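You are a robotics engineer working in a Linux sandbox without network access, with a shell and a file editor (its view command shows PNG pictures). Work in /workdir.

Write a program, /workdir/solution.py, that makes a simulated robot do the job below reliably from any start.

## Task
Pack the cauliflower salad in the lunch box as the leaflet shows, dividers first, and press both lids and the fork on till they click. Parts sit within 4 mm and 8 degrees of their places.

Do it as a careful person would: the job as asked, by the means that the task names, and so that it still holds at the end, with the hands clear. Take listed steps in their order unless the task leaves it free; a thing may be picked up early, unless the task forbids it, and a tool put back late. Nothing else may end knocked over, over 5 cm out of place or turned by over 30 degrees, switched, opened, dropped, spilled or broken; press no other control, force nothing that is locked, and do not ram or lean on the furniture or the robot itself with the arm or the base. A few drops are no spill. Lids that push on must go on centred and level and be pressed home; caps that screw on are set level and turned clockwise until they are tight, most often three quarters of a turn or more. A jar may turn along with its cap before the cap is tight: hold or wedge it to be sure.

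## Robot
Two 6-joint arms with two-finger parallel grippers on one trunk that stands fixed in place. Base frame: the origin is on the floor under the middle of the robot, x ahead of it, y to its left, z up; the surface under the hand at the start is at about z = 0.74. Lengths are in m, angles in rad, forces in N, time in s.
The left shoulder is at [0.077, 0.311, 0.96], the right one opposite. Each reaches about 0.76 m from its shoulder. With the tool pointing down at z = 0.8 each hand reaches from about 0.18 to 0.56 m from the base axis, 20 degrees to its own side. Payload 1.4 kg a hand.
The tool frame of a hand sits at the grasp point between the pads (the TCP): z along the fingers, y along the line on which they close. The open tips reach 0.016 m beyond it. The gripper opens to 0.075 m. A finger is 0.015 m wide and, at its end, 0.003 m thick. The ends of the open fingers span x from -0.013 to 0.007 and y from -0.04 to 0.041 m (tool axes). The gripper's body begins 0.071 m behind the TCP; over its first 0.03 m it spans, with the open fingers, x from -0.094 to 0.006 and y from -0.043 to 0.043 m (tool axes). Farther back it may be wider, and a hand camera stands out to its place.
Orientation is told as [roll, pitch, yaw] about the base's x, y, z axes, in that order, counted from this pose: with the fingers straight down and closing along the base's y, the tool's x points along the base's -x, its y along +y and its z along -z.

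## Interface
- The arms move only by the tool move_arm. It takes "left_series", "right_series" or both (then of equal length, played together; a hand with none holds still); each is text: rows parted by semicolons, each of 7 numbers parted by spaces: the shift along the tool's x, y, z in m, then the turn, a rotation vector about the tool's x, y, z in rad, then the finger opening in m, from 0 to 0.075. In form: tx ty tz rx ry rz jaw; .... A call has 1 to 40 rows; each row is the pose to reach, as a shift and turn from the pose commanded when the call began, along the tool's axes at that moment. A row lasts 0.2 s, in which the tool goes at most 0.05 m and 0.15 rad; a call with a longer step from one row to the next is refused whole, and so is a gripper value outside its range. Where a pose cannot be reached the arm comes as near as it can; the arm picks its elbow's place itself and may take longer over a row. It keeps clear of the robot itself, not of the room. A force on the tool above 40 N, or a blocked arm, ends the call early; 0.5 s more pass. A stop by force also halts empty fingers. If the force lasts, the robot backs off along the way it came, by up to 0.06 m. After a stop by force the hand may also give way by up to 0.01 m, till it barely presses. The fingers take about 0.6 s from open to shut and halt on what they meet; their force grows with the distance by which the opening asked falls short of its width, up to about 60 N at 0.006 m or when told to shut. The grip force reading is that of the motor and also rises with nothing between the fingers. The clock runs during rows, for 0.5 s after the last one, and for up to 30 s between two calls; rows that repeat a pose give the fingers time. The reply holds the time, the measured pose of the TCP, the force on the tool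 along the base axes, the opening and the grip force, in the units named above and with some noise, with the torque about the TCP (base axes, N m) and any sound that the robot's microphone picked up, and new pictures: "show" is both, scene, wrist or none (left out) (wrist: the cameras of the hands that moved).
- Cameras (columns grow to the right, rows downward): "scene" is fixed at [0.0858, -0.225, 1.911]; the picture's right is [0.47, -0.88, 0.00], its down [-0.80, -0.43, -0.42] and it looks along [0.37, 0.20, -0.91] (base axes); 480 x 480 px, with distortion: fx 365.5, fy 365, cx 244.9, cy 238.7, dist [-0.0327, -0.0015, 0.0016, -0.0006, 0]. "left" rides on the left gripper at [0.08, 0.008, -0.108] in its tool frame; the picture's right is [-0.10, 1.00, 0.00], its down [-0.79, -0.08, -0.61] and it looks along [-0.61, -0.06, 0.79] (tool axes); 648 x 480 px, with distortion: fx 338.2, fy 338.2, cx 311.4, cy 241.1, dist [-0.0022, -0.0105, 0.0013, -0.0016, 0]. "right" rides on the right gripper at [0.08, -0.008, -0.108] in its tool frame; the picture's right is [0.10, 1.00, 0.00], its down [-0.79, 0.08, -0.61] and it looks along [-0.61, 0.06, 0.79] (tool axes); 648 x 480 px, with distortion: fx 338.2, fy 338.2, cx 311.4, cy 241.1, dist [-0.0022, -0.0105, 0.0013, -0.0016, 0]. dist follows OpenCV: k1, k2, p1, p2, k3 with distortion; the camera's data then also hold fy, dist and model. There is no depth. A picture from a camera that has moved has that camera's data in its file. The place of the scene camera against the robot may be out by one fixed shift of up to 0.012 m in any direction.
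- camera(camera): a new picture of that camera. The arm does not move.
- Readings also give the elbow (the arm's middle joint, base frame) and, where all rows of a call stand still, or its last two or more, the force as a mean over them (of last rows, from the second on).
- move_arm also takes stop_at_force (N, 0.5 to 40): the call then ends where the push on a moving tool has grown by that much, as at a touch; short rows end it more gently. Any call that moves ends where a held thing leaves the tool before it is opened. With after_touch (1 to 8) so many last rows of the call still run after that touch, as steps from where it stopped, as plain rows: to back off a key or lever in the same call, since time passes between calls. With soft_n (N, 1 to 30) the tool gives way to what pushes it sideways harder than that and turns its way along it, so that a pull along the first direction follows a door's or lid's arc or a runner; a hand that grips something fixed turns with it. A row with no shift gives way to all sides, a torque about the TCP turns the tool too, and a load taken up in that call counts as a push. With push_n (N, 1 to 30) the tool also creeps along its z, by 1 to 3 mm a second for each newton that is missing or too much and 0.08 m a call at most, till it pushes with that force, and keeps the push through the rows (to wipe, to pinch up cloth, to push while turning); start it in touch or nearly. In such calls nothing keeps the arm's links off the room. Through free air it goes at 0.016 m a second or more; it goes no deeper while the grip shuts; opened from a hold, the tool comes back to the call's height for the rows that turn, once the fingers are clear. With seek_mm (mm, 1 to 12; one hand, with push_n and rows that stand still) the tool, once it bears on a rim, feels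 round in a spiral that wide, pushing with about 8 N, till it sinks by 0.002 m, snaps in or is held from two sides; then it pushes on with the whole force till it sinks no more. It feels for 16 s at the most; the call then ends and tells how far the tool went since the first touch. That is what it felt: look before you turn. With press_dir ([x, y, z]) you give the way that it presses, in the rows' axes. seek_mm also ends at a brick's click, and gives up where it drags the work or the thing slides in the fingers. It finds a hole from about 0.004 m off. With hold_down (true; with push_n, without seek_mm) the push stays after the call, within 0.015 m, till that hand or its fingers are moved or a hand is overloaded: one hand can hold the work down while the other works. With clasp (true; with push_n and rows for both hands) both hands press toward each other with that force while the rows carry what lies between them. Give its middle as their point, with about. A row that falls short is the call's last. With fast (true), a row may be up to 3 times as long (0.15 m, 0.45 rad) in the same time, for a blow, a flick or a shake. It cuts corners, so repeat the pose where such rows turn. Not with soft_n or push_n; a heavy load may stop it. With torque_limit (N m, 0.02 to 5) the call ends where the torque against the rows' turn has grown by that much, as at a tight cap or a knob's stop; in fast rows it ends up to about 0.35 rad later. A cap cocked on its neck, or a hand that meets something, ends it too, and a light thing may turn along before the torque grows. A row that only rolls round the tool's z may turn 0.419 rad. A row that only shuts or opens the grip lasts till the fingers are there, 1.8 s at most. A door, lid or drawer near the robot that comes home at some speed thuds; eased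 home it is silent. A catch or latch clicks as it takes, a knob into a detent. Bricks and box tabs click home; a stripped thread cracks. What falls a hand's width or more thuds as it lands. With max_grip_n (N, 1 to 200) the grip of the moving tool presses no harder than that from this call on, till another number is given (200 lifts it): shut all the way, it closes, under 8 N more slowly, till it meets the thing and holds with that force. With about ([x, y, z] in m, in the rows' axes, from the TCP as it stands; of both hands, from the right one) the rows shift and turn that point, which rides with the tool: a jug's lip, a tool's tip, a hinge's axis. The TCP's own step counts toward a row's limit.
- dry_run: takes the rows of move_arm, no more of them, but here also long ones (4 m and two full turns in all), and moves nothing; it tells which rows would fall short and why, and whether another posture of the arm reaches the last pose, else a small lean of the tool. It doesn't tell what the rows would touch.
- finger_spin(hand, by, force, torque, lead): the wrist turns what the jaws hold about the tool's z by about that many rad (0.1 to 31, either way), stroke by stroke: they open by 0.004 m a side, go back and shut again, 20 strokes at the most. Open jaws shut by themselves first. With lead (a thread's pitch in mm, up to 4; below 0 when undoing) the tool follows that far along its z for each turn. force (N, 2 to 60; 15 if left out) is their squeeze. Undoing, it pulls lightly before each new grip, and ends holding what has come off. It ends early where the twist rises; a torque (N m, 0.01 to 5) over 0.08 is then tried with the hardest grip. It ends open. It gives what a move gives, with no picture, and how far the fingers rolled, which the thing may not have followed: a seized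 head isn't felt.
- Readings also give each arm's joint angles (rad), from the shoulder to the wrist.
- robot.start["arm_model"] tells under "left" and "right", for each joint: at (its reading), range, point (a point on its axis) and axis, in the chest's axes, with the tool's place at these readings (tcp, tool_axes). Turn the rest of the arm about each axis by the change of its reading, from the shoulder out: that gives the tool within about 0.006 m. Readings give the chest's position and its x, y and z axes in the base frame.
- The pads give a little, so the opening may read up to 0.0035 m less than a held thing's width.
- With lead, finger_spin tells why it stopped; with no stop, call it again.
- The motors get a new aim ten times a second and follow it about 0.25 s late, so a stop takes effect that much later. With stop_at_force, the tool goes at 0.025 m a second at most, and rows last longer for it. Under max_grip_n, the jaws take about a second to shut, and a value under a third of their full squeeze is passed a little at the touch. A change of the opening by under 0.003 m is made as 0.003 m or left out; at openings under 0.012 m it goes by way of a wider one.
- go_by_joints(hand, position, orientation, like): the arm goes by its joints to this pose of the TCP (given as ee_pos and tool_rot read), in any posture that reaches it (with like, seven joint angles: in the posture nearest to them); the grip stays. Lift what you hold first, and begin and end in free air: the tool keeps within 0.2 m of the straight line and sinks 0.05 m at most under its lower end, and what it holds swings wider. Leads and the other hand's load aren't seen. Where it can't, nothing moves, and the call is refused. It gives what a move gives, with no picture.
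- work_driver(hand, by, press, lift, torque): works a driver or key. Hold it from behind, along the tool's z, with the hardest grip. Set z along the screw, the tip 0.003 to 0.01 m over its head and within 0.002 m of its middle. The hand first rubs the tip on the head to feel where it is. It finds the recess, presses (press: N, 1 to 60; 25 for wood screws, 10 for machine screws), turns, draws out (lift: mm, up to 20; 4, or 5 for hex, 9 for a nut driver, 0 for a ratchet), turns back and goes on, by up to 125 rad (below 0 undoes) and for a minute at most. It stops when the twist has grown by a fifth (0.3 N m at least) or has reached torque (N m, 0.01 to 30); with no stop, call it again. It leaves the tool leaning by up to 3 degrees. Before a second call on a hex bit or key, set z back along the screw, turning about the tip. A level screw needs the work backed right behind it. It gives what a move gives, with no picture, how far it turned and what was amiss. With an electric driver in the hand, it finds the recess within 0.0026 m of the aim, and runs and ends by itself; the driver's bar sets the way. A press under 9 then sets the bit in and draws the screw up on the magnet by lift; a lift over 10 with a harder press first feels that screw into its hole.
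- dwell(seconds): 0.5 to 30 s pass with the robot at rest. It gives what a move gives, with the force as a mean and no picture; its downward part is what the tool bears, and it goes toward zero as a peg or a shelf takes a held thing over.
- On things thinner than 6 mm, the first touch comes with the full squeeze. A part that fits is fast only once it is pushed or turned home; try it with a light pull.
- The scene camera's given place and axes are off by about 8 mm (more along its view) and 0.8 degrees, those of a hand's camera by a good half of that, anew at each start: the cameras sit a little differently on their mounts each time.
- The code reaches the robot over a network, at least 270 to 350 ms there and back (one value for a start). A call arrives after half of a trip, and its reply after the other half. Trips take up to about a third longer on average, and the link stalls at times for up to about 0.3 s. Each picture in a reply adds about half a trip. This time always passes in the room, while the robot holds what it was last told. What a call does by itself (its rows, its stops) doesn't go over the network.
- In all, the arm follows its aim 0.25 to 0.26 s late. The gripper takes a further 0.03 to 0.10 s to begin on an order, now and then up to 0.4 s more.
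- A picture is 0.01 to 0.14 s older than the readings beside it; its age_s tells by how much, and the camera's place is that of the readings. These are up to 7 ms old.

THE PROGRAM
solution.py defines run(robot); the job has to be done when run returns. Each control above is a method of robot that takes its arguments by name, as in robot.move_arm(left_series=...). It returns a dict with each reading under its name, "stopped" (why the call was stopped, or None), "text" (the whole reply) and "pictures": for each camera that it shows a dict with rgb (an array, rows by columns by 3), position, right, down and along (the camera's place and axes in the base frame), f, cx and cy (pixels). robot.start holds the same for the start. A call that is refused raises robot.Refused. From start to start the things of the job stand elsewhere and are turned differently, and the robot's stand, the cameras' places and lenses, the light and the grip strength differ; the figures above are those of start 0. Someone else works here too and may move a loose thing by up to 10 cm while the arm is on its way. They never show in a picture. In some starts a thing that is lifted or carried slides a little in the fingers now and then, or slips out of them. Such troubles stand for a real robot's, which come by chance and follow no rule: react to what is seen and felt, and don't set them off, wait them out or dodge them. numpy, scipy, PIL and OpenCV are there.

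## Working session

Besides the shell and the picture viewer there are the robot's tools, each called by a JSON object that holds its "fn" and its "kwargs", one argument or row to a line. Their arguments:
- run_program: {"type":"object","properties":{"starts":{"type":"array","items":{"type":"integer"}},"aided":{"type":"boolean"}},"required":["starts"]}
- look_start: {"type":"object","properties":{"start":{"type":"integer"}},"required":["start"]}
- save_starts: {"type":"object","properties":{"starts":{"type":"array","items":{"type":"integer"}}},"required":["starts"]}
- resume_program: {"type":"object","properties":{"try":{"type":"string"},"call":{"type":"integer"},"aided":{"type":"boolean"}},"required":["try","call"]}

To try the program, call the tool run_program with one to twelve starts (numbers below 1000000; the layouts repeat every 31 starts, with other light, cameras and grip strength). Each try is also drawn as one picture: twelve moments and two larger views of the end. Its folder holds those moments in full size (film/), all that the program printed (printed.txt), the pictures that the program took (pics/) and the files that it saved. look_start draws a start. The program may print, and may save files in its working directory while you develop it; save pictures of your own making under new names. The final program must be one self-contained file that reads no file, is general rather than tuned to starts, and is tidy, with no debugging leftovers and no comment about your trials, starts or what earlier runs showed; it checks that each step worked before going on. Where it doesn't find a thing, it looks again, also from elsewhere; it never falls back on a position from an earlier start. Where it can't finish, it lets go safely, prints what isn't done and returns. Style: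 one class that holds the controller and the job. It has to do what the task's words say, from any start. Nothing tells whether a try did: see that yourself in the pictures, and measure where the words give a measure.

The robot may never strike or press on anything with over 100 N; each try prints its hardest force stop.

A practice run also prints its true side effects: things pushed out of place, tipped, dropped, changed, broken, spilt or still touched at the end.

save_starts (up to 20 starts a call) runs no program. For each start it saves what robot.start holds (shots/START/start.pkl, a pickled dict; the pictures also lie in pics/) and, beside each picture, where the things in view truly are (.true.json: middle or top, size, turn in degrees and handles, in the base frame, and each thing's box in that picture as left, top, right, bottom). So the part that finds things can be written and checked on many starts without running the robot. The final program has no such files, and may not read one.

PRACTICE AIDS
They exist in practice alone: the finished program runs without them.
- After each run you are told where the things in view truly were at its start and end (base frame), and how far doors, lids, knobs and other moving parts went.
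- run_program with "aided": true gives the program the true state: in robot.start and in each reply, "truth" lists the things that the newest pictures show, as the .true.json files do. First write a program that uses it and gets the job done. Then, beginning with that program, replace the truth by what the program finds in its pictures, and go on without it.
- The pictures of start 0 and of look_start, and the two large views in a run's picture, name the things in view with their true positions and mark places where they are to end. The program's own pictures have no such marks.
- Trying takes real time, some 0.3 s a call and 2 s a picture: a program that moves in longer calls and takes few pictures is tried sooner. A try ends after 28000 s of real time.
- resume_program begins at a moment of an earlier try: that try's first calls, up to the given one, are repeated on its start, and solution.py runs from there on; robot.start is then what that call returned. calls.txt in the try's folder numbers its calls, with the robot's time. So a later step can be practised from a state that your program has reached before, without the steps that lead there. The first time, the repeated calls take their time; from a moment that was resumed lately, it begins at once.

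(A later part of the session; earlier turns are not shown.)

View /workdir/dev/a.png

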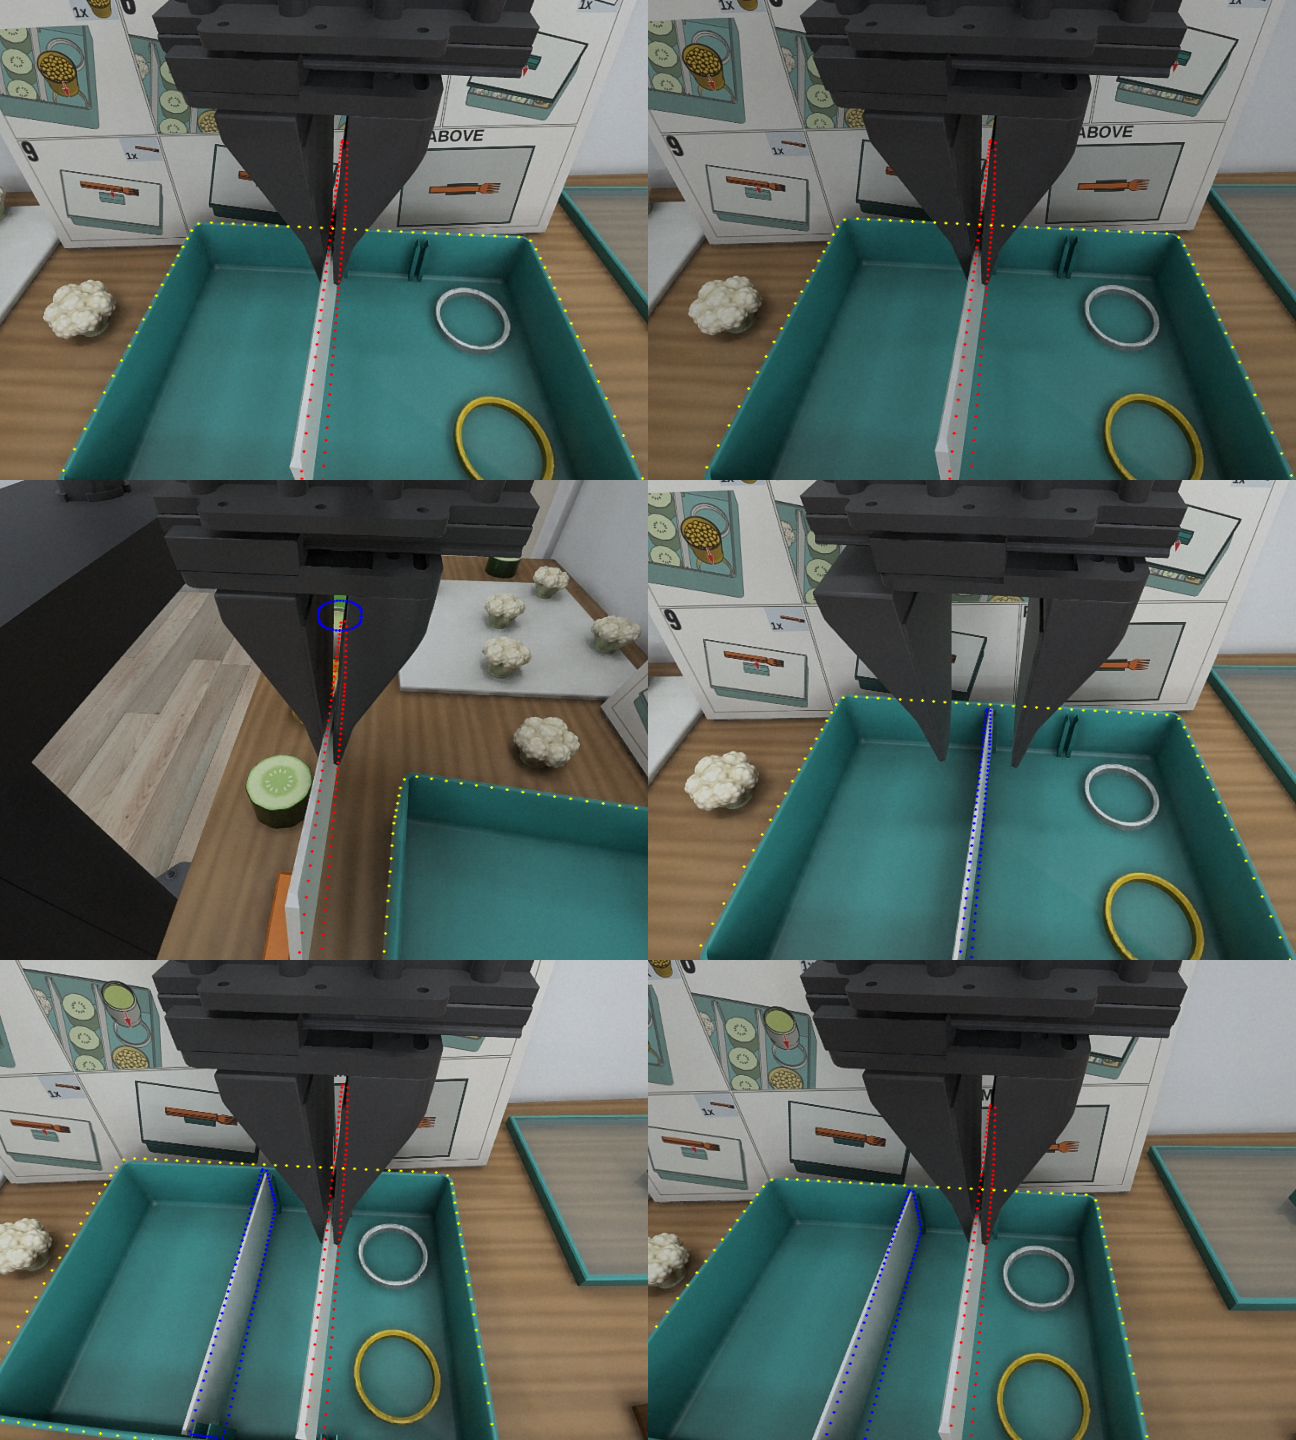

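```bash
cd /workdir && wc -l dev/src/*.py && cat dev/src/a_base.py dev/src/b_pics.py
```

```text
  288 dev/src/a_base.py
  262 dev/src/b_pics.py
  183 dev/src/c_things.py
  355 dev/src/d_ctrl.py
  162 dev/src/e_find.py
  248 dev/src/f_plan.py
  107 dev/src/g_job.py
 1605 total
"""Packs the cauliflower salad into the lunch box as the leaflet shows.

The arms are soft and their readings are off, so the program first calibrates each arm and hand
camera on the lunch box. It then finds every part in the hand cameras' pictures, plans grips that
are clear of the surroundings, and checks each step by picture, by feel or by its click.

Lengths are in m and angles in rad. A pose is a 4 x 4 matrix; the origin of a thing is the middle
of its underside. The box's x axis points to its far wall, its y axis away from the cup rings.
"""
from types import SimpleNamespace as Record

import cv2
import numpy as np
from scipy.optimize import least_squares
from scipy.spatial.transform import Rotation

TABLE = 0.74
UP = np.array([0.0, 0.0, 1.0])
OPEN = 0.075
RELAY = 1.5         # the planner's cost of setting a thing down on its way
HOVER = 0.07        # from this far above a grip the hand takes its last look


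# ---------------------------------------------------------------------------------- geometry

def frame(rot=np.eye(3), pos=(0.0, 0.0, 0.0)):
    """Poses from rotations and positions, which may both be stacked."""
    shape = np.broadcast_shapes(np.shape(rot)[:-2], np.shape(pos)[:-1])
    pose = np.zeros(shape + (4, 4))
    pose[..., :3, :3], pose[..., :3, 3], pose[..., 3, 3] = rot, pos, 1.0
    return pose


def about(axis, angle):
    """Rotations about the x (0), y (1) or z (2) axis."""
    i, j = (axis + 1) % 3, (axis + 2) % 3
    rot = np.zeros(np.shape(angle) + (3, 3))
    rot[..., axis, axis] = 1.0
    rot[..., i, i] = rot[..., j, j] = np.cos(angle)
    rot[..., j, i], rot[..., i, j] = np.sin(angle), -np.sin(angle)
    return rot


def level(x, y, z, yaw=0.0):
    return frame(about(2, yaw), (x, y, z))


def shift(x=0.0, y=0.0, z=0.0):
    return frame(pos=(x, y, z))


def raised(pose, height):
    return shift(z=height) @ pose


def inverse(pose):
    return np.linalg.inv(pose)


def apply(pose, points):
    return points @ np.swapaxes(pose[..., :3, :3], -1, -2) + pose[..., None, :3, 3]


def moved(pose, step):
    """The pose shifted by step[:3] and turned about its own origin by the vector step[3:]."""
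    return frame(Rotation.from_rotvec(step[3:]).as_matrix() @ pose[:3, :3], pose[:3, 3] + step[:3])


def offset(pose, origin):
    """The step that takes origin to pose: the inverse of moved."""
    turn = Rotation.from_matrix(pose[..., :3, :3] @ np.swapaxes(origin[..., :3, :3], -1, -2))
    return np.concatenate([pose[..., :3, 3] - origin[..., :3, 3], turn.as_rotvec()], -1)


def length(vectors):
    return np.linalg.norm(vectors, axis=-1)


def unit(vectors):
    return vectors / (length(vectors)[..., None] + 1e-12)


def yaw_of(pose):
    return np.arctan2(pose[1, 0], pose[0, 0])


def tilt_of(pose):
    return np.arccos(np.clip(pose[2, 2], -1, 1))


def grid(*axes):
    """All combinations of the values, one to a row."""
    return np.stack(np.meshgrid(*axes, indexing="ij"), -1).reshape(-1, len(axes)).astype(float)


FINGERS_DOWN = np.diag([-1.0, 1.0, -1.0])


def attitude(heading, lean, roll=0.0):
    """Rotation of the tool; with a lean the fingers point forward along the heading."""
    return about(2, heading) @ about(1, -lean) @ about(0, roll) @ FINGERS_DOWN


def angles_of(tool):
    """Heading, lean and roll of a tool pose."""
    return Rotation.from_matrix(tool[:3, :3] @ FINGERS_DOWN).as_euler("ZYX") * (1, -1, 1)


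def line(start, end, step=0.02, turn=0.08):
    """Tool poses from start (left out) to end. A change of heading alone keeps a load level."""
    a, b = angles_of(start), angles_of(end)
    way = end[:3, 3] - start[:3, 3]
    count = int(1.25 * max(length(way) / step, length(b - a) / turn)) + 1
    speed = np.minimum(np.minimum(np.arange(count), np.arange(count)[::-1]) + 0.7, 1 + count / 6)
    share = np.cumsum(speed)[:, None] / speed.sum()
    return frame(attitude(*(a + share * (b - a)).T), start[:3, 3] + share * way)


def solid(pose, size, corner=0.0):
    """An obstacle on this pose: a block, or an upright cylinder if the corners have a radius."""
    half = np.array(size) / 2
    return Record(pose=pose @ shift(z=half[2]), half=half, corner=corner)


def carried(pose, blocks):
    """Solids that are given in the frame of a pose, in the base frame."""
    return [Record(pose=pose @ block.pose, half=block.half, corner=block.corner) for block in blocks]


def distance(points, block):
    """Signed distance of points from a solid."""
    gap = np.abs((points - block.pose[:3, 3]) @ block.pose[:3, :3]) - block.half
    x, y, z = gap[..., 0] + block.corner, gap[..., 1] + block.corner, gap[..., 2]
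    side = np.hypot(np.maximum(x, 0), np.maximum(y, 0)) + np.minimum(np.maximum(x, y), 0) - block.corner
    return np.hypot(np.maximum(side, 0), np.maximum(z, 0)) + np.minimum(np.maximum(side, z), 0)


def nearest(points, blocks, most):
    """The distance of points from the nearest of the solids, as far as it is less than most."""
    least = np.full(points.shape[:-1], float(most))
    low, high = points.reshape(-1, 3).min(0, initial=9), points.reshape(-1, 3).max(0, initial=-9)
    for block in blocks:
        middle, extent = block.pose[:3, 3], np.abs(block.pose[:3, :3]) @ block.half + most
        if (middle + extent > low).all() and (middle - extent < high).all():
            near = np.abs(points[..., 2] - middle[2]) < extent[2]
            near &= np.abs(points[..., 1] - middle[1]) < extent[1]
            near &= np.abs(points[..., 0] - middle[0]) < extent[0]
            least[near] = np.minimum(least[near], distance(points[near], block))
    return least


def blocked(eye, points, block):
    """Whether the solid lies on the line of sight to each point."""
    start = (eye - block.pose[:3, 3]) @ block.pose[:3, :3]
    way = (points - eye) @ block.pose[:3, :3] + 1e-12
    a, b = (-block.half - start) / way, (block.half - start) / way
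    enter, leave = np.minimum(a, b).max(-1), np.maximum(a, b).min(-1)
    if block.corner:
        pace = length(way[:, :2])
        closest = -(way[:, :2] @ start[:2]) / pace ** 2
        miss = length(start[:2] + closest[:, None] * way[:, :2])
        chord = np.sqrt(np.maximum(block.corner ** 2 - miss ** 2, 0)) / pace
        enter, leave = np.maximum(enter, closest - chord), np.minimum(leave, closest + chord)
    return (enter < leave) & (enter > 0) & (enter < 0.99)


# ---------------------------------------------------------------------------------- the arm

SHOULDER = {"left": np.array([0.06, 0.3, 0.96]), "right": np.array([0.06, -0.3, 0.96])}
UPPER_ARM, FOREARM, WRIST = 0.264, np.array([0.245, 0.0, 0.06]), 0.074
TCP_IN_WRIST = np.array([0.1663, 0.0, -0.044])
TOOL_IN_WRIST = np.array([[0.0, 0.0, 1.0], [0.0, 1.0, 0.0], [-1.0, 0.0, 0.0]])
LINKS = ((2, (0, 0, 0)), (1, (0.02, 0, 0)), (1, (0, 0, UPPER_ARM)), (1, FOREARM), (2, (WRIST, 0, 0)), (0, (0, 0, 0)))
JOINT_LOW = np.array([-2.58, -1.535, -1.03, -1.535, -1.535, -2.059])
JOINT_HIGH = np.array([2.58, 2.059, 1.48, 1.535, 1.535, 2.059])
MIDDLE = np.array([0.0, 0.24, 0.2, 1.13, 0.0, 0.0])
BACKLASH = np.radians([0.155, 0.07, 0.0, 0.08, 0.13, 0.08])
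# How far a joint's command must lead it before it moves down (first row) or up.
FRICTION_LAG = np.array([[-9, -35, -19, -21, -18, -15], [9, 25, 13, 21, 18, 15]]) / 1000
JOINT_STIFFNESS = np.array([80.0, 80.0, 80.0, 10.0, 10.0, 10.0])


def chain(side, q):
    """Tool pose, points on the joints' axes and those axes, for (stacked) joint angles."""
    rot, pos, points, axes = np.eye(3), SHOULDER[side] + 0 * q[..., :3], [], []
    for joint, (axis, link) in enumerate(LINKS):
        pos = pos + rot @ np.array(link)
        rot = rot @ about(axis, q[..., joint])
        points.append(pos)
        axes.append(rot[..., axis])
    return frame(rot @ TOOL_IN_WRIST, pos + rot @ TCP_IN_WRIST), np.stack(points, -2), np.stack(axes, -2)


def forward(side, q):
    return chain(side, q)[0]


def jacobian(side, q, point=None):
    """Motion of a point that rides with the tool (the TCP if none is given) per joint."""
    tool, points, axes = chain(side, q)
    return np.vstack([np.cross(axes, (tool[:3, 3] if point is None else point) - points).T, axes.T])


def backward(side, tool):
    """Joint angles for (stacked) tool poses; NaN where the arm is too short."""
    rot = tool[..., :3, :3] @ TOOL_IN_WRIST.T
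    wrist = tool[..., :3, 3] - rot @ TCP_IN_WRIST - SHOULDER[side]
    swing = np.arctan2(wrist[..., 1], wrist[..., 0])
    rot = about(2, -swing) @ rot
    pitch = np.arctan2(-rot[..., 2, 0], rot[..., 0, 0])
    x = length(wrist[..., :2]) - 0.02 - WRIST * np.cos(pitch)
    z = wrist[..., 2] + WRIST * np.sin(pitch)
    fore = length(FOREARM)
    cosine = (x * x + z * z - UPPER_ARM ** 2 - fore ** 2) / (2 * UPPER_ARM * fore)
    bend = np.arccos(np.where(np.abs(cosine) < 1, cosine, np.nan))
    lift = np.arctan2(x, z) - np.arctan2(fore * np.sin(bend), UPPER_ARM + fore * np.cos(bend))
    elbow = bend - np.arctan2(FOREARM[0], FOREARM[2])
    return np.stack([swing, lift, elbow, pitch - lift - elbow, np.arcsin(np.clip(rot[..., 1, 0], -1, 1)),
                     np.arctan2(-rot[..., 1, 2], rot[..., 1, 1])], -1)


def read_joints(side, reply):
    """Joint angles from a reply, sharpened by the more finely told pose of the tool."""
    a, sign = reply[side + "_joint angles"], 1 if side == "right" else -1
    q = np.array([sign * a[0], a[1], a[3] - np.pi / 2, a[4], sign * (np.pi / 2 - a[5]), sign * a[6]])
    roll, pitch, yaw = reply[side + "_tool_rot"]
    told = frame(attitude(yaw, -pitch, roll), reply[side + "_ee_pos"])
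    weight = np.repeat([10.0, 1.7], 3)
    rows = np.vstack([jacobian(side, q) * weight[:, None], np.eye(6)])
    return q + np.linalg.lstsq(rows, np.r_[offset(told, forward(side, q)) * weight, np.zeros(6)], rcond=None)[0]


def joint_errors(errors, q):
    """True less read joint angles: zero offsets, and sag under the weight of the links."""
    fore = np.cos(q[..., 1] + q[..., 2] - 0.24)
    hand = np.cos(q[..., 1] + q[..., 2] + q[..., 3])
    load = np.zeros(np.shape(q))
    load[..., 3] = 1.35 * hand
    load[..., 2] = load[..., 3] + 5.1 * fore
    load[..., 1] = load[..., 2] + 8.2 * np.sin(q[..., 1])
    return errors[:6] + np.r_[0, errors[17:20], 0, 0] * load


def stand_error(side, errors):
    """The shift and tilt of the arm's foot, given that the TCP is read about right in a middle posture."""
    foot = shift(*SHOULDER[side])
    drift = forward(side, MIDDLE + joint_errors(errors, MIDDLE))[:3, 3] - forward(side, MIDDLE)[:3, 3]
    return moved(foot, np.r_[errors[6:9] - drift, errors[9:11], 0]) @ inverse(foot)


def true_tool(side, errors, q):
    return stand_error(side, errors) @ forward(side, q + joint_errors(errors, q))


def true_mount(mount, errors):
    return moved(mount, errors[11:17])


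# Errors of an arm: 6 joint zeros, shift (3) and tilt (2) of its foot, camera mount (6), sag (3).
USUAL_ERRORS = np.r_[np.zeros(17), 0.0008, 0.0, 0.009]
ERROR_SPREAD = np.r_[0.015, 0.015, 0.015, 0.04, 0.04, 0.06, [0.003] * 3, [0.01] * 2, [0.006] * 3, [0.008] * 3, 0.001, 0.001, 0.004]
FINGERTIP = np.array([0.0065, 0.0015, 0.015])       # the corner that the camera sees, from the pad


def wrist_motor(side, tools):
    """Points on the motor that stands out from the wrist, away from the robot, for (stacked) tool poses."""
    wrist = apply(tools, -TCP_IN_WRIST[None] @ TOOL_IN_WRIST)
    across = unit(np.cross(UP, wrist - SHOULDER[side]))
    axis = unit(np.cross(tools[..., None, :3, 2], across))
    along, around = grid([0.055, 0.091], np.arange(8) * np.pi / 4).T[..., None]
    return wrist + along * axis + 0.031 * (np.cos(around) * across + np.sin(around) * np.cross(axis, across))


def hand_points(jaw):
    """Points on the edges of the fingers, and on the gripper, wrist and camera, in the tool frame."""
    z = np.r_[np.arange(16, -50, -3.5), -56]
    back = np.interp(-z, [-16, 7, 27, 37, 49], [-5, -26, -43, -58, -90])
    thick = np.interp(-z, [-16, 10, 19, 31, 50], [3, 7.5, 11, 16, 25])
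    half = 500 * jaw
    finger = np.vstack([np.c_[x, half + y, z] for x in (0 * z + 7, back) for y in (0 * z, thick)])
    around = np.linspace(0, 2 * np.pi, 10, endpoint=False)
    rest = [grid([-94, 6], np.linspace(-1, 1, 9) * max(43, half + 15), [-56, -86]),
            grid(np.linspace(-80, -8, 6), [-43, 43], [-56, -86]),
            (80, 0, -108) + grid([-22, 0, 22], [-26, 0, 26], [-1, 25]) @ about(1, -0.66) * (1, 1, -1)]
    rest += [np.c_[-44 + r * np.cos(around), r * np.sin(around), 0 * around + h]
             for r, h in ((30, -125), (42, -170), (48, -240))]
    return np.vstack([finger, finger * (1, -1, 1)] + rest) / 1000


# ---------------------------------------------------------------------------------- pictures

def lens(view, points):
    """Pixels of points that are given in the camera's own frame."""
    x, y = np.moveaxis(points[..., :2] / np.maximum(points[..., 2:], 1e-3), -1, 0)
    k1, k2, p1, p2, k3 = view.dist
    r = np.minimum(x * x + y * y, 2.5)
    gain = 1 + r * (k1 + r * (k2 + r * k3))
    bent = np.stack([x * gain + 2 * p1 * x * y + p2 * (r + 2 * x * x),
                     y * gain + 2 * p2 * x * y + p1 * (r + 2 * y * y)], -1)
    return bent * view.focal + view.centre


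def project(view, points):
    return lens(view, (points - view.pose[:3, 3]) @ view.pose[:3, :3])


def rays(view, pixels):
    matrix = np.array([[view.focal[0], 0, view.centre[0]], [0, view.focal[1], view.centre[1]], [0, 0, 1]])
    flat = cv2.undistortPoints(np.array(pixels, float).reshape(-1, 1, 2), matrix, view.dist).reshape(-1, 2)
    return np.c_[flat, np.ones(len(flat))] @ view.pose[:3, :3].T


def on_height(view, pixels, z):
    """Where the pixels' lines of sight meet a level plane."""
    way = rays(view, pixels)
    return view.pose[:3, 3] + way * ((z - view.pose[2, 3]) / np.minimum(way[:, 2], -0.05))[:, None]


def in_view(view, point):
    """Whether the point is in the picture and not behind the gripper."""
    ahead = unit(point - view.pose[:3, 3]) @ view.pose[:3, 2] > 0.5
    return ahead and sample(view.gripper, project(view, point[None]), outside=1.0).item() < 0.5


def sample(image, pixels, outside=None):
    pixels = np.clip(pixels, -1e4, 1e4).astype(np.float32).reshape((len(pixels), -1, 2))
    border = dict(borderMode=cv2.BORDER_REPLICATE) if outside is None else dict(borderValue=outside)
    return cv2.remap(image, pixels[..., 0], pixels[..., 1], cv2.INTER_LINEAR, **border)


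def ramp(values, low, high):
    return np.clip((values - low) / (high - low), 0, 1).astype(np.float32)


def disc(radius):
    return cv2.getStructuringElement(cv2.MORPH_ELLIPSE, (2 * radius + 1, 2 * radius + 1))


def blobs(mask, least):
    """The pixels (column, row) of each connected patch of at least that area, the largest first."""
    count, labels, stats, _ = cv2.connectedComponentsWithStats(mask.astype(np.uint8))
    order = sorted(range(1, count), key=lambda i: -stats[i, cv2.CC_STAT_AREA])
    return [np.argwhere(labels == i)[:, ::-1] for i in order if stats[i, cv2.CC_STAT_AREA] >= least]


def band(values, a, b, c, d):
    return ramp(values, a, b) * ramp(values, d, c)


def colour(view, name):
    """How well each pixel matches a named colour, from 0 to 1."""
    if name not in view.colours:
        r, g, b = np.moveaxis(cv2.GaussianBlur(view.image, (0, 0), 0.7) + 6, -1, 0)
        view.colours[name] = COLOURS[name](np.log(r / g), np.log(b / g), g).astype(np.float16)
    return view.colours[name].astype(np.float32)


# By the logarithms of red and of blue over green, and by brightness; the gripper's grey is 45.
COLOURS = {
    "teal": lambda r, b, g: ramp(r - np.minimum(b + 0.1, 0), -0.13, -0.32),
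    "not teal": lambda r, b, g: 1 - COLOURS["teal"](r, b, g),
    "white": lambda r, b, g: band(r, -0.45, -0.25, 0.08, 0.16) * ramp(b, -0.24, -0.14) * ramp(g, 55, 80),
    "cream": lambda r, b, g: band(r + 0.7 * b, -0.4, -0.22, -0.01, 0.03) * band(b, -0.26, -0.19, -0.05, -0.015)
                             * ramp(g, 50, 75),
    "pale green": lambda r, b, g: band(r, -0.33, -0.24, -0.03, 0.03) * band(b, -0.62, -0.52, -0.17, -0.09)
                                  * ramp(g, 65, 95),
    "stalk": lambda r, b, g: ramp(r + b, -0.11, -0.16) * band(b, -0.5, -0.4, -0.15, -0.11) * band(r, -0.3, -0.2, 0.12, 0.17),
    "dark green": lambda r, b, g: band(r - 0.3 * b, -0.42, -0.3, 0.3, 0.4) * ramp(r + b, -0.1, -0.22) * ramp(g, 85, 60),
    "cucumber": lambda r, b, g: np.maximum(COLOURS["pale green"](r, b, g), COLOURS["dark green"](r, b, g)),
    "pot": lambda r, b, g: np.maximum(COLOURS["pale green"](r, b, g), COLOURS["white"](r, b, g)),
    "green": lambda r, b, g: ramp(r, 0.0, -0.2) * ramp(b, -0.45, -0.62) * ramp(g, 25, 40),
    "yellow": lambda r, b, g: band(r, -0.2, -0.05, 0.4, 0.48) * ramp(b, -0.45, -0.7),
    "orange": lambda r, b, g: ramp(r, 0.27, 0.4) * ramp(b + 3 * r, -0.1, 0.2),
}


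def cleared(view):
    """The view with the contrast restored that the box's hazy lid takes away."""
    return Record(**{**vars(view), "image": np.clip(125 + 1.7 * (view.image - 125), 0, 255), "colours": {}})


def gripper_mask(image):
    """The dark grey gripper, which enters the picture from below."""
    soft = cv2.GaussianBlur(image, (0, 0), 1.2)
    dark = ((soft.max(2) < 95) & (np.ptp(soft, axis=2) < 14)).astype(np.uint8)
    labels = cv2.connectedComponents(cv2.morphologyEx(dark, cv2.MORPH_OPEN, disc(1)))[1]
    lowest = np.unique(labels[-5:, 200:450])
    return cv2.dilate(np.isin(labels, lowest[lowest > 0]).astype(np.uint8), disc(2)).astype(np.float32)


def fingertip_pixels(views):
    """The two fingertips: what stays dark while the background changes from picture to picture."""
    light = np.percentile([view.image.max(2) for view in views], 80, axis=0).astype(np.float32)
    soft = cv2.GaussianBlur(light, (0, 0), 1)
    dark = soft < (np.median(soft[440:, 250:400]) * 0.6 + np.median(soft[100:170, 200:450]) * 0.4)
    pixels = blobs(cv2.morphologyEx(dark.astype(np.uint8), cv2.MORPH_OPEN, disc(2)), 1)[0]
    tips = []
    for half in (pixels[pixels[:, 0] < 310], pixels[pixels[:, 0] >= 310]):
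        u, v = np.rint(half[half[:, 1] <= half[:, 1].min() + 1].mean(0)).astype(int)
        patch = cv2.resize(light[v - 9:v + 12, u - 12:u + 13], None, fx=8, fy=8, interpolation=cv2.INTER_CUBIC)
        rows, columns = np.nonzero(patch < (np.median(patch[:32]) + patch[120:].min()) / 2)
        top = np.sort(rows)[20]
        tips.append((np.array([columns[rows < top + 16].mean(), top]) + 0.5) / 8 - 0.5 + (u - 12, v - 9))
    return np.array(tips)


def find_edges(view, name, pixels, normals, width):
    """The best edge along each outward normal: how far off it is, its merit, and whether the place
    is in view. An edge counts most where the named colour ends at it."""
    steps = np.arange(-width - 4, width + 4.01, 0.5)
    strip = pixels[:, None] + steps[:, None] * normals[:, None]
    hidden = cv2.dilate(sample(view.gripper, strip, outside=1.0), np.ones((1, 11), np.uint8)) > 0
    kernel = np.float32([[1, 1, 1, 1, 1, 0, -1, -1, -1, -1, -1]]) / 5
    across = sample(view.image, strip)
    change = cv2.filter2D(np.log(across + 25), -1, kernel)
    contrast = np.hypot(change.mean(2), 2.5 * np.ptp(change, axis=2))
    fall = cv2.filter2D(sample(colour(view, name), strip), -1, kernel)
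    merit = ramp(contrast, 0.05, 0.2) * (0.4 + 0.6 * np.minimum(1.25 * fall, 1))
    merit[hidden] = merit[:, :8] = merit[:, -8:] = 0
    rank = merit * (1 - 0.3 * np.abs(steps) / steps[-1]) * (1 + 0.3 * np.sqrt(contrast))
    best, each = np.clip(rank.argmax(1), 8, len(steps) - 9), np.arange(len(pixels))
    across = across[each[:, None], best[:, None] + np.arange(-5, 6)]
    outer = across[:, -2:].mean(1, keepdims=True)
    jump = across[:, :2].mean(1, keepdims=True) - outer
    cover = np.clip(((across - outer) * jump).sum(-1) / ((jump ** 2).sum(-1) + 1e-6), 0, 1)
    return steps[best] + (cover.sum(1) - 5.5) / 2, merit[each, best], ~hidden[:, len(steps) // 2]


def outline(view, corners, spacing):
    """Evenly spaced points on the outline of a convex body, with the outward normals in the picture."""
    eye = view.pose[:3, 3]
    shadow = (corners[:, :2] - eye[:2]) / np.maximum(eye[2] - corners[:, 2:], 0.005)
    hull = corners[cv2.convexHull(np.float32(shadow), returnPoints=False).ravel()]
    sides = np.roll(hull, -1, 0) - hull
    run = np.r_[0, np.cumsum(length(sides))]
    along = np.arange(spacing / 2, run[-1], spacing)
    index = np.searchsorted(run, along) - 1
    points = hull[index] + unit(sides[index]) * (along - run[index])[:, None]
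    tangent = unit(project(view, points + 1e-4 * unit(sides[index])) - project(view, points))
    return points, np.c_[-tangent[:, 1], tangent[:, 0]]


def part(corners, name, spacing=0.002, above=-1.0, weight=1.0, behind=(), rough=0.0):
    """A convex piece of a thing, its colour and how rough its outline is. That counts from a height
    on, and where it is not behind the solids that stand for other pieces."""
    return Record(corners=corners, colour=name, spacing=spacing, above=above, weight=weight, behind=behind, rough=rough)


def edge_marks(view, pose, piece, width, screens):
    """Points of a part's outline with the edges that the picture shows near them."""
    points, normals = outline(view, apply(pose, piece.corners), piece.spacing)
    own, pixels, eye = apply(inverse(pose), points), project(view, points), view.pose[:3, 3]
    scale = max(width / 6, 0.5, piece.rough * view.focal[0] / length(pose[:3, 3] - eye))
    gaps, merit, shown = find_edges(view, piece.colour, pixels, normals, max(width, int(3 * scale)))
    wanted = own[:, 2] > piece.above
    free = wanted & ((points - eye) @ view.pose[:3, 2] > 0.03)
    for block in list(screens) + carried(pose, piece.behind):
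        free &= ~blocked(eye, points, block)
    good = free & (merit > 0.25)
    return Record(view=view, own=own[good], normals=normals[good], edges=(pixels + gaps[:, None] * normals)[good],
                  merit=merit[good], weight=piece.weight, scale=np.full(good.sum(), scale),
                  wanted=wanted.sum(), visible=(free & (shown | good)).sum())


def fit(views, guess, parts, spread, widths, screens=(), axes=np.eye(3)):
    """Moves a pose till the outlines of its parts lie on the edges in the pictures.

    spread is the uncertainty of the guess along and about the axes, widths are the search widths in
    pixels, and screens are solids that may hide the thing. Also tells how much of the outline was
    in view (seen), and the share of that which was matched.
    """
    root = np.kron(np.eye(2), axes) / spread
    pose, prior = guess, root @ root.T
    for width in widths:
        marks = [edge_marks(view, pose, piece, width, screens) for view in views for piece in parts]
        visible = sum(mark.visible for mark in marks)
        seen = visible / max(sum(mark.wanted for mark in marks), 1)
        if sum(len(mark.own) for mark in marks) < 6:
            return Record(pose=guess, information=prior, share=0.0, seen=seen)
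        merit = np.concatenate([mark.merit for mark in marks])
        trust = np.concatenate([mark.merit * mark.weight for mark in marks]) ** 2
        scale, firm = np.concatenate([mark.scale for mark in marks]), prior * (10 if width > 10 else 1)
        for _ in range(4):
            misses, rows = [], []
            for mark in marks:
                points = apply(pose, mark.own)
                along = (project(mark.view, points + np.eye(4, 3)[:, None] * 1e-5) - mark.edges) * mark.normals
                slope = (along[:3] - along[3]).sum(-1).T / 1e-5
                misses.append(along[3].sum(-1))
                rows.append(np.c_[slope, np.cross(points - pose[:3, 3], slope)])
            misses, rows = np.concatenate(misses), np.vstack(rows)
            weights = trust / (scale ** 2 + misses ** 2)
            information = rows.T @ (rows * weights[:, None]) + firm
            pose = moved(pose, -np.linalg.solve(information, rows.T @ (weights * misses) + firm @ offset(pose, guess)))
    return Record(pose=pose, information=information, share=merit[np.abs(misses) < 2.5 * scale].sum() / visible, seen=seen)


def spot(points, name, poor=0.1, good=0.5, behind=()):
    """Points within a thing, the colour that they show, and what share of it is poor or good."""
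    return Record(points=points, colour=name, poor=poor, good=good, behind=behind)


def filling(views, pose, area, screens):
    """How well the pictures show the colour of a spot, from 0 to 1."""
    points = apply(pose, area.points)
    count = len(points) / 8
    total = count * (0.25 * area.poor + 0.75 * area.good)
    for view in views:
        pixels = project(view, points)
        free = sample(view.gripper, pixels, outside=1.0).ravel() < 0.5
        for block in list(screens) + carried(pose, area.behind):
            free &= ~blocked(view.pose[:3, 3], points, block)
        total, count = total + sample(colour(view, area.colour), pixels).ravel()[free].sum(), count + free.sum()
    return float(ramp(total / count, area.poor, area.good))


def evidence(views, name, xs, ys, height):
    """A map of a level plane: how well the views agree that each cell has this colour."""
    cells, total, weights = grid(xs, ys, [TABLE + height]), 0, 0
    for view in views:
        way = cells - view.pose[:3, 3]
        pixels = project(view, cells).reshape(len(xs), len(ys), 2)
        weight = ((unit(way) @ view.pose[:3, 2] > 0.5) / np.maximum(length(way), 0.25) ** 3).reshape(pixels.shape[:2])
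        weight *= 1 - sample(view.gripper, pixels, outside=1.0)
        total, weights = total + weight * sample(colour(view, name), pixels), weights + weight
    return np.float32(total / (weights + 2))


def patches(views, face, low, high, count):
    """The poses, within these bounds, at which a coloured face stands out most from its surround."""
    cell = 0.002
    rim = int(max(face.size) / 2 / cell) + 12
    steps = np.arange(-rim, rim + 1) * cell
    xs, ys = (np.arange(a + steps[0], b + steps[-1], cell) for a, b in zip(low, high))
    seen = evidence(views, face.colour, xs, ys, face.height)
    xs, ys, scores = xs[rim:-rim], ys[rim:-rim], []
    yaws = np.arange(0, np.pi, 0.05) if face.size[0] != face.size[1] else [0.0]
    for yaw in yaws:
        shape = solid(level(0, 0, -0.5, yaw), (*face.size, 1), face.corner)
        gap = distance(grid(steps, steps, [0]), shape).reshape(len(steps), -1)
        inside, around = gap < 0, (gap > 0.012) & (gap < 0.022)
        kernel = np.float32(inside / inside.sum() - 0.8 * around / around.sum())
        scores.append(cv2.filter2D(seen, -1, kernel)[rim:-rim, rim:-rim])
    score, turn, poses = np.max(scores, 0), np.argmax(scores, 0), []
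    while len(poses) < count and score.max() > 0.2:
        i, j = np.unravel_index(score.argmax(), score.shape)
        poses.append(level(xs[i], ys[j], TABLE, yaws[turn[i, j]]))
        shape = solid(raised(poses[-1], -0.5), (*face.size, 1), face.corner)
        score[distance(grid(xs, ys, [TABLE]), shape).reshape(score.shape) < 0.016] = 0
    return poses
```

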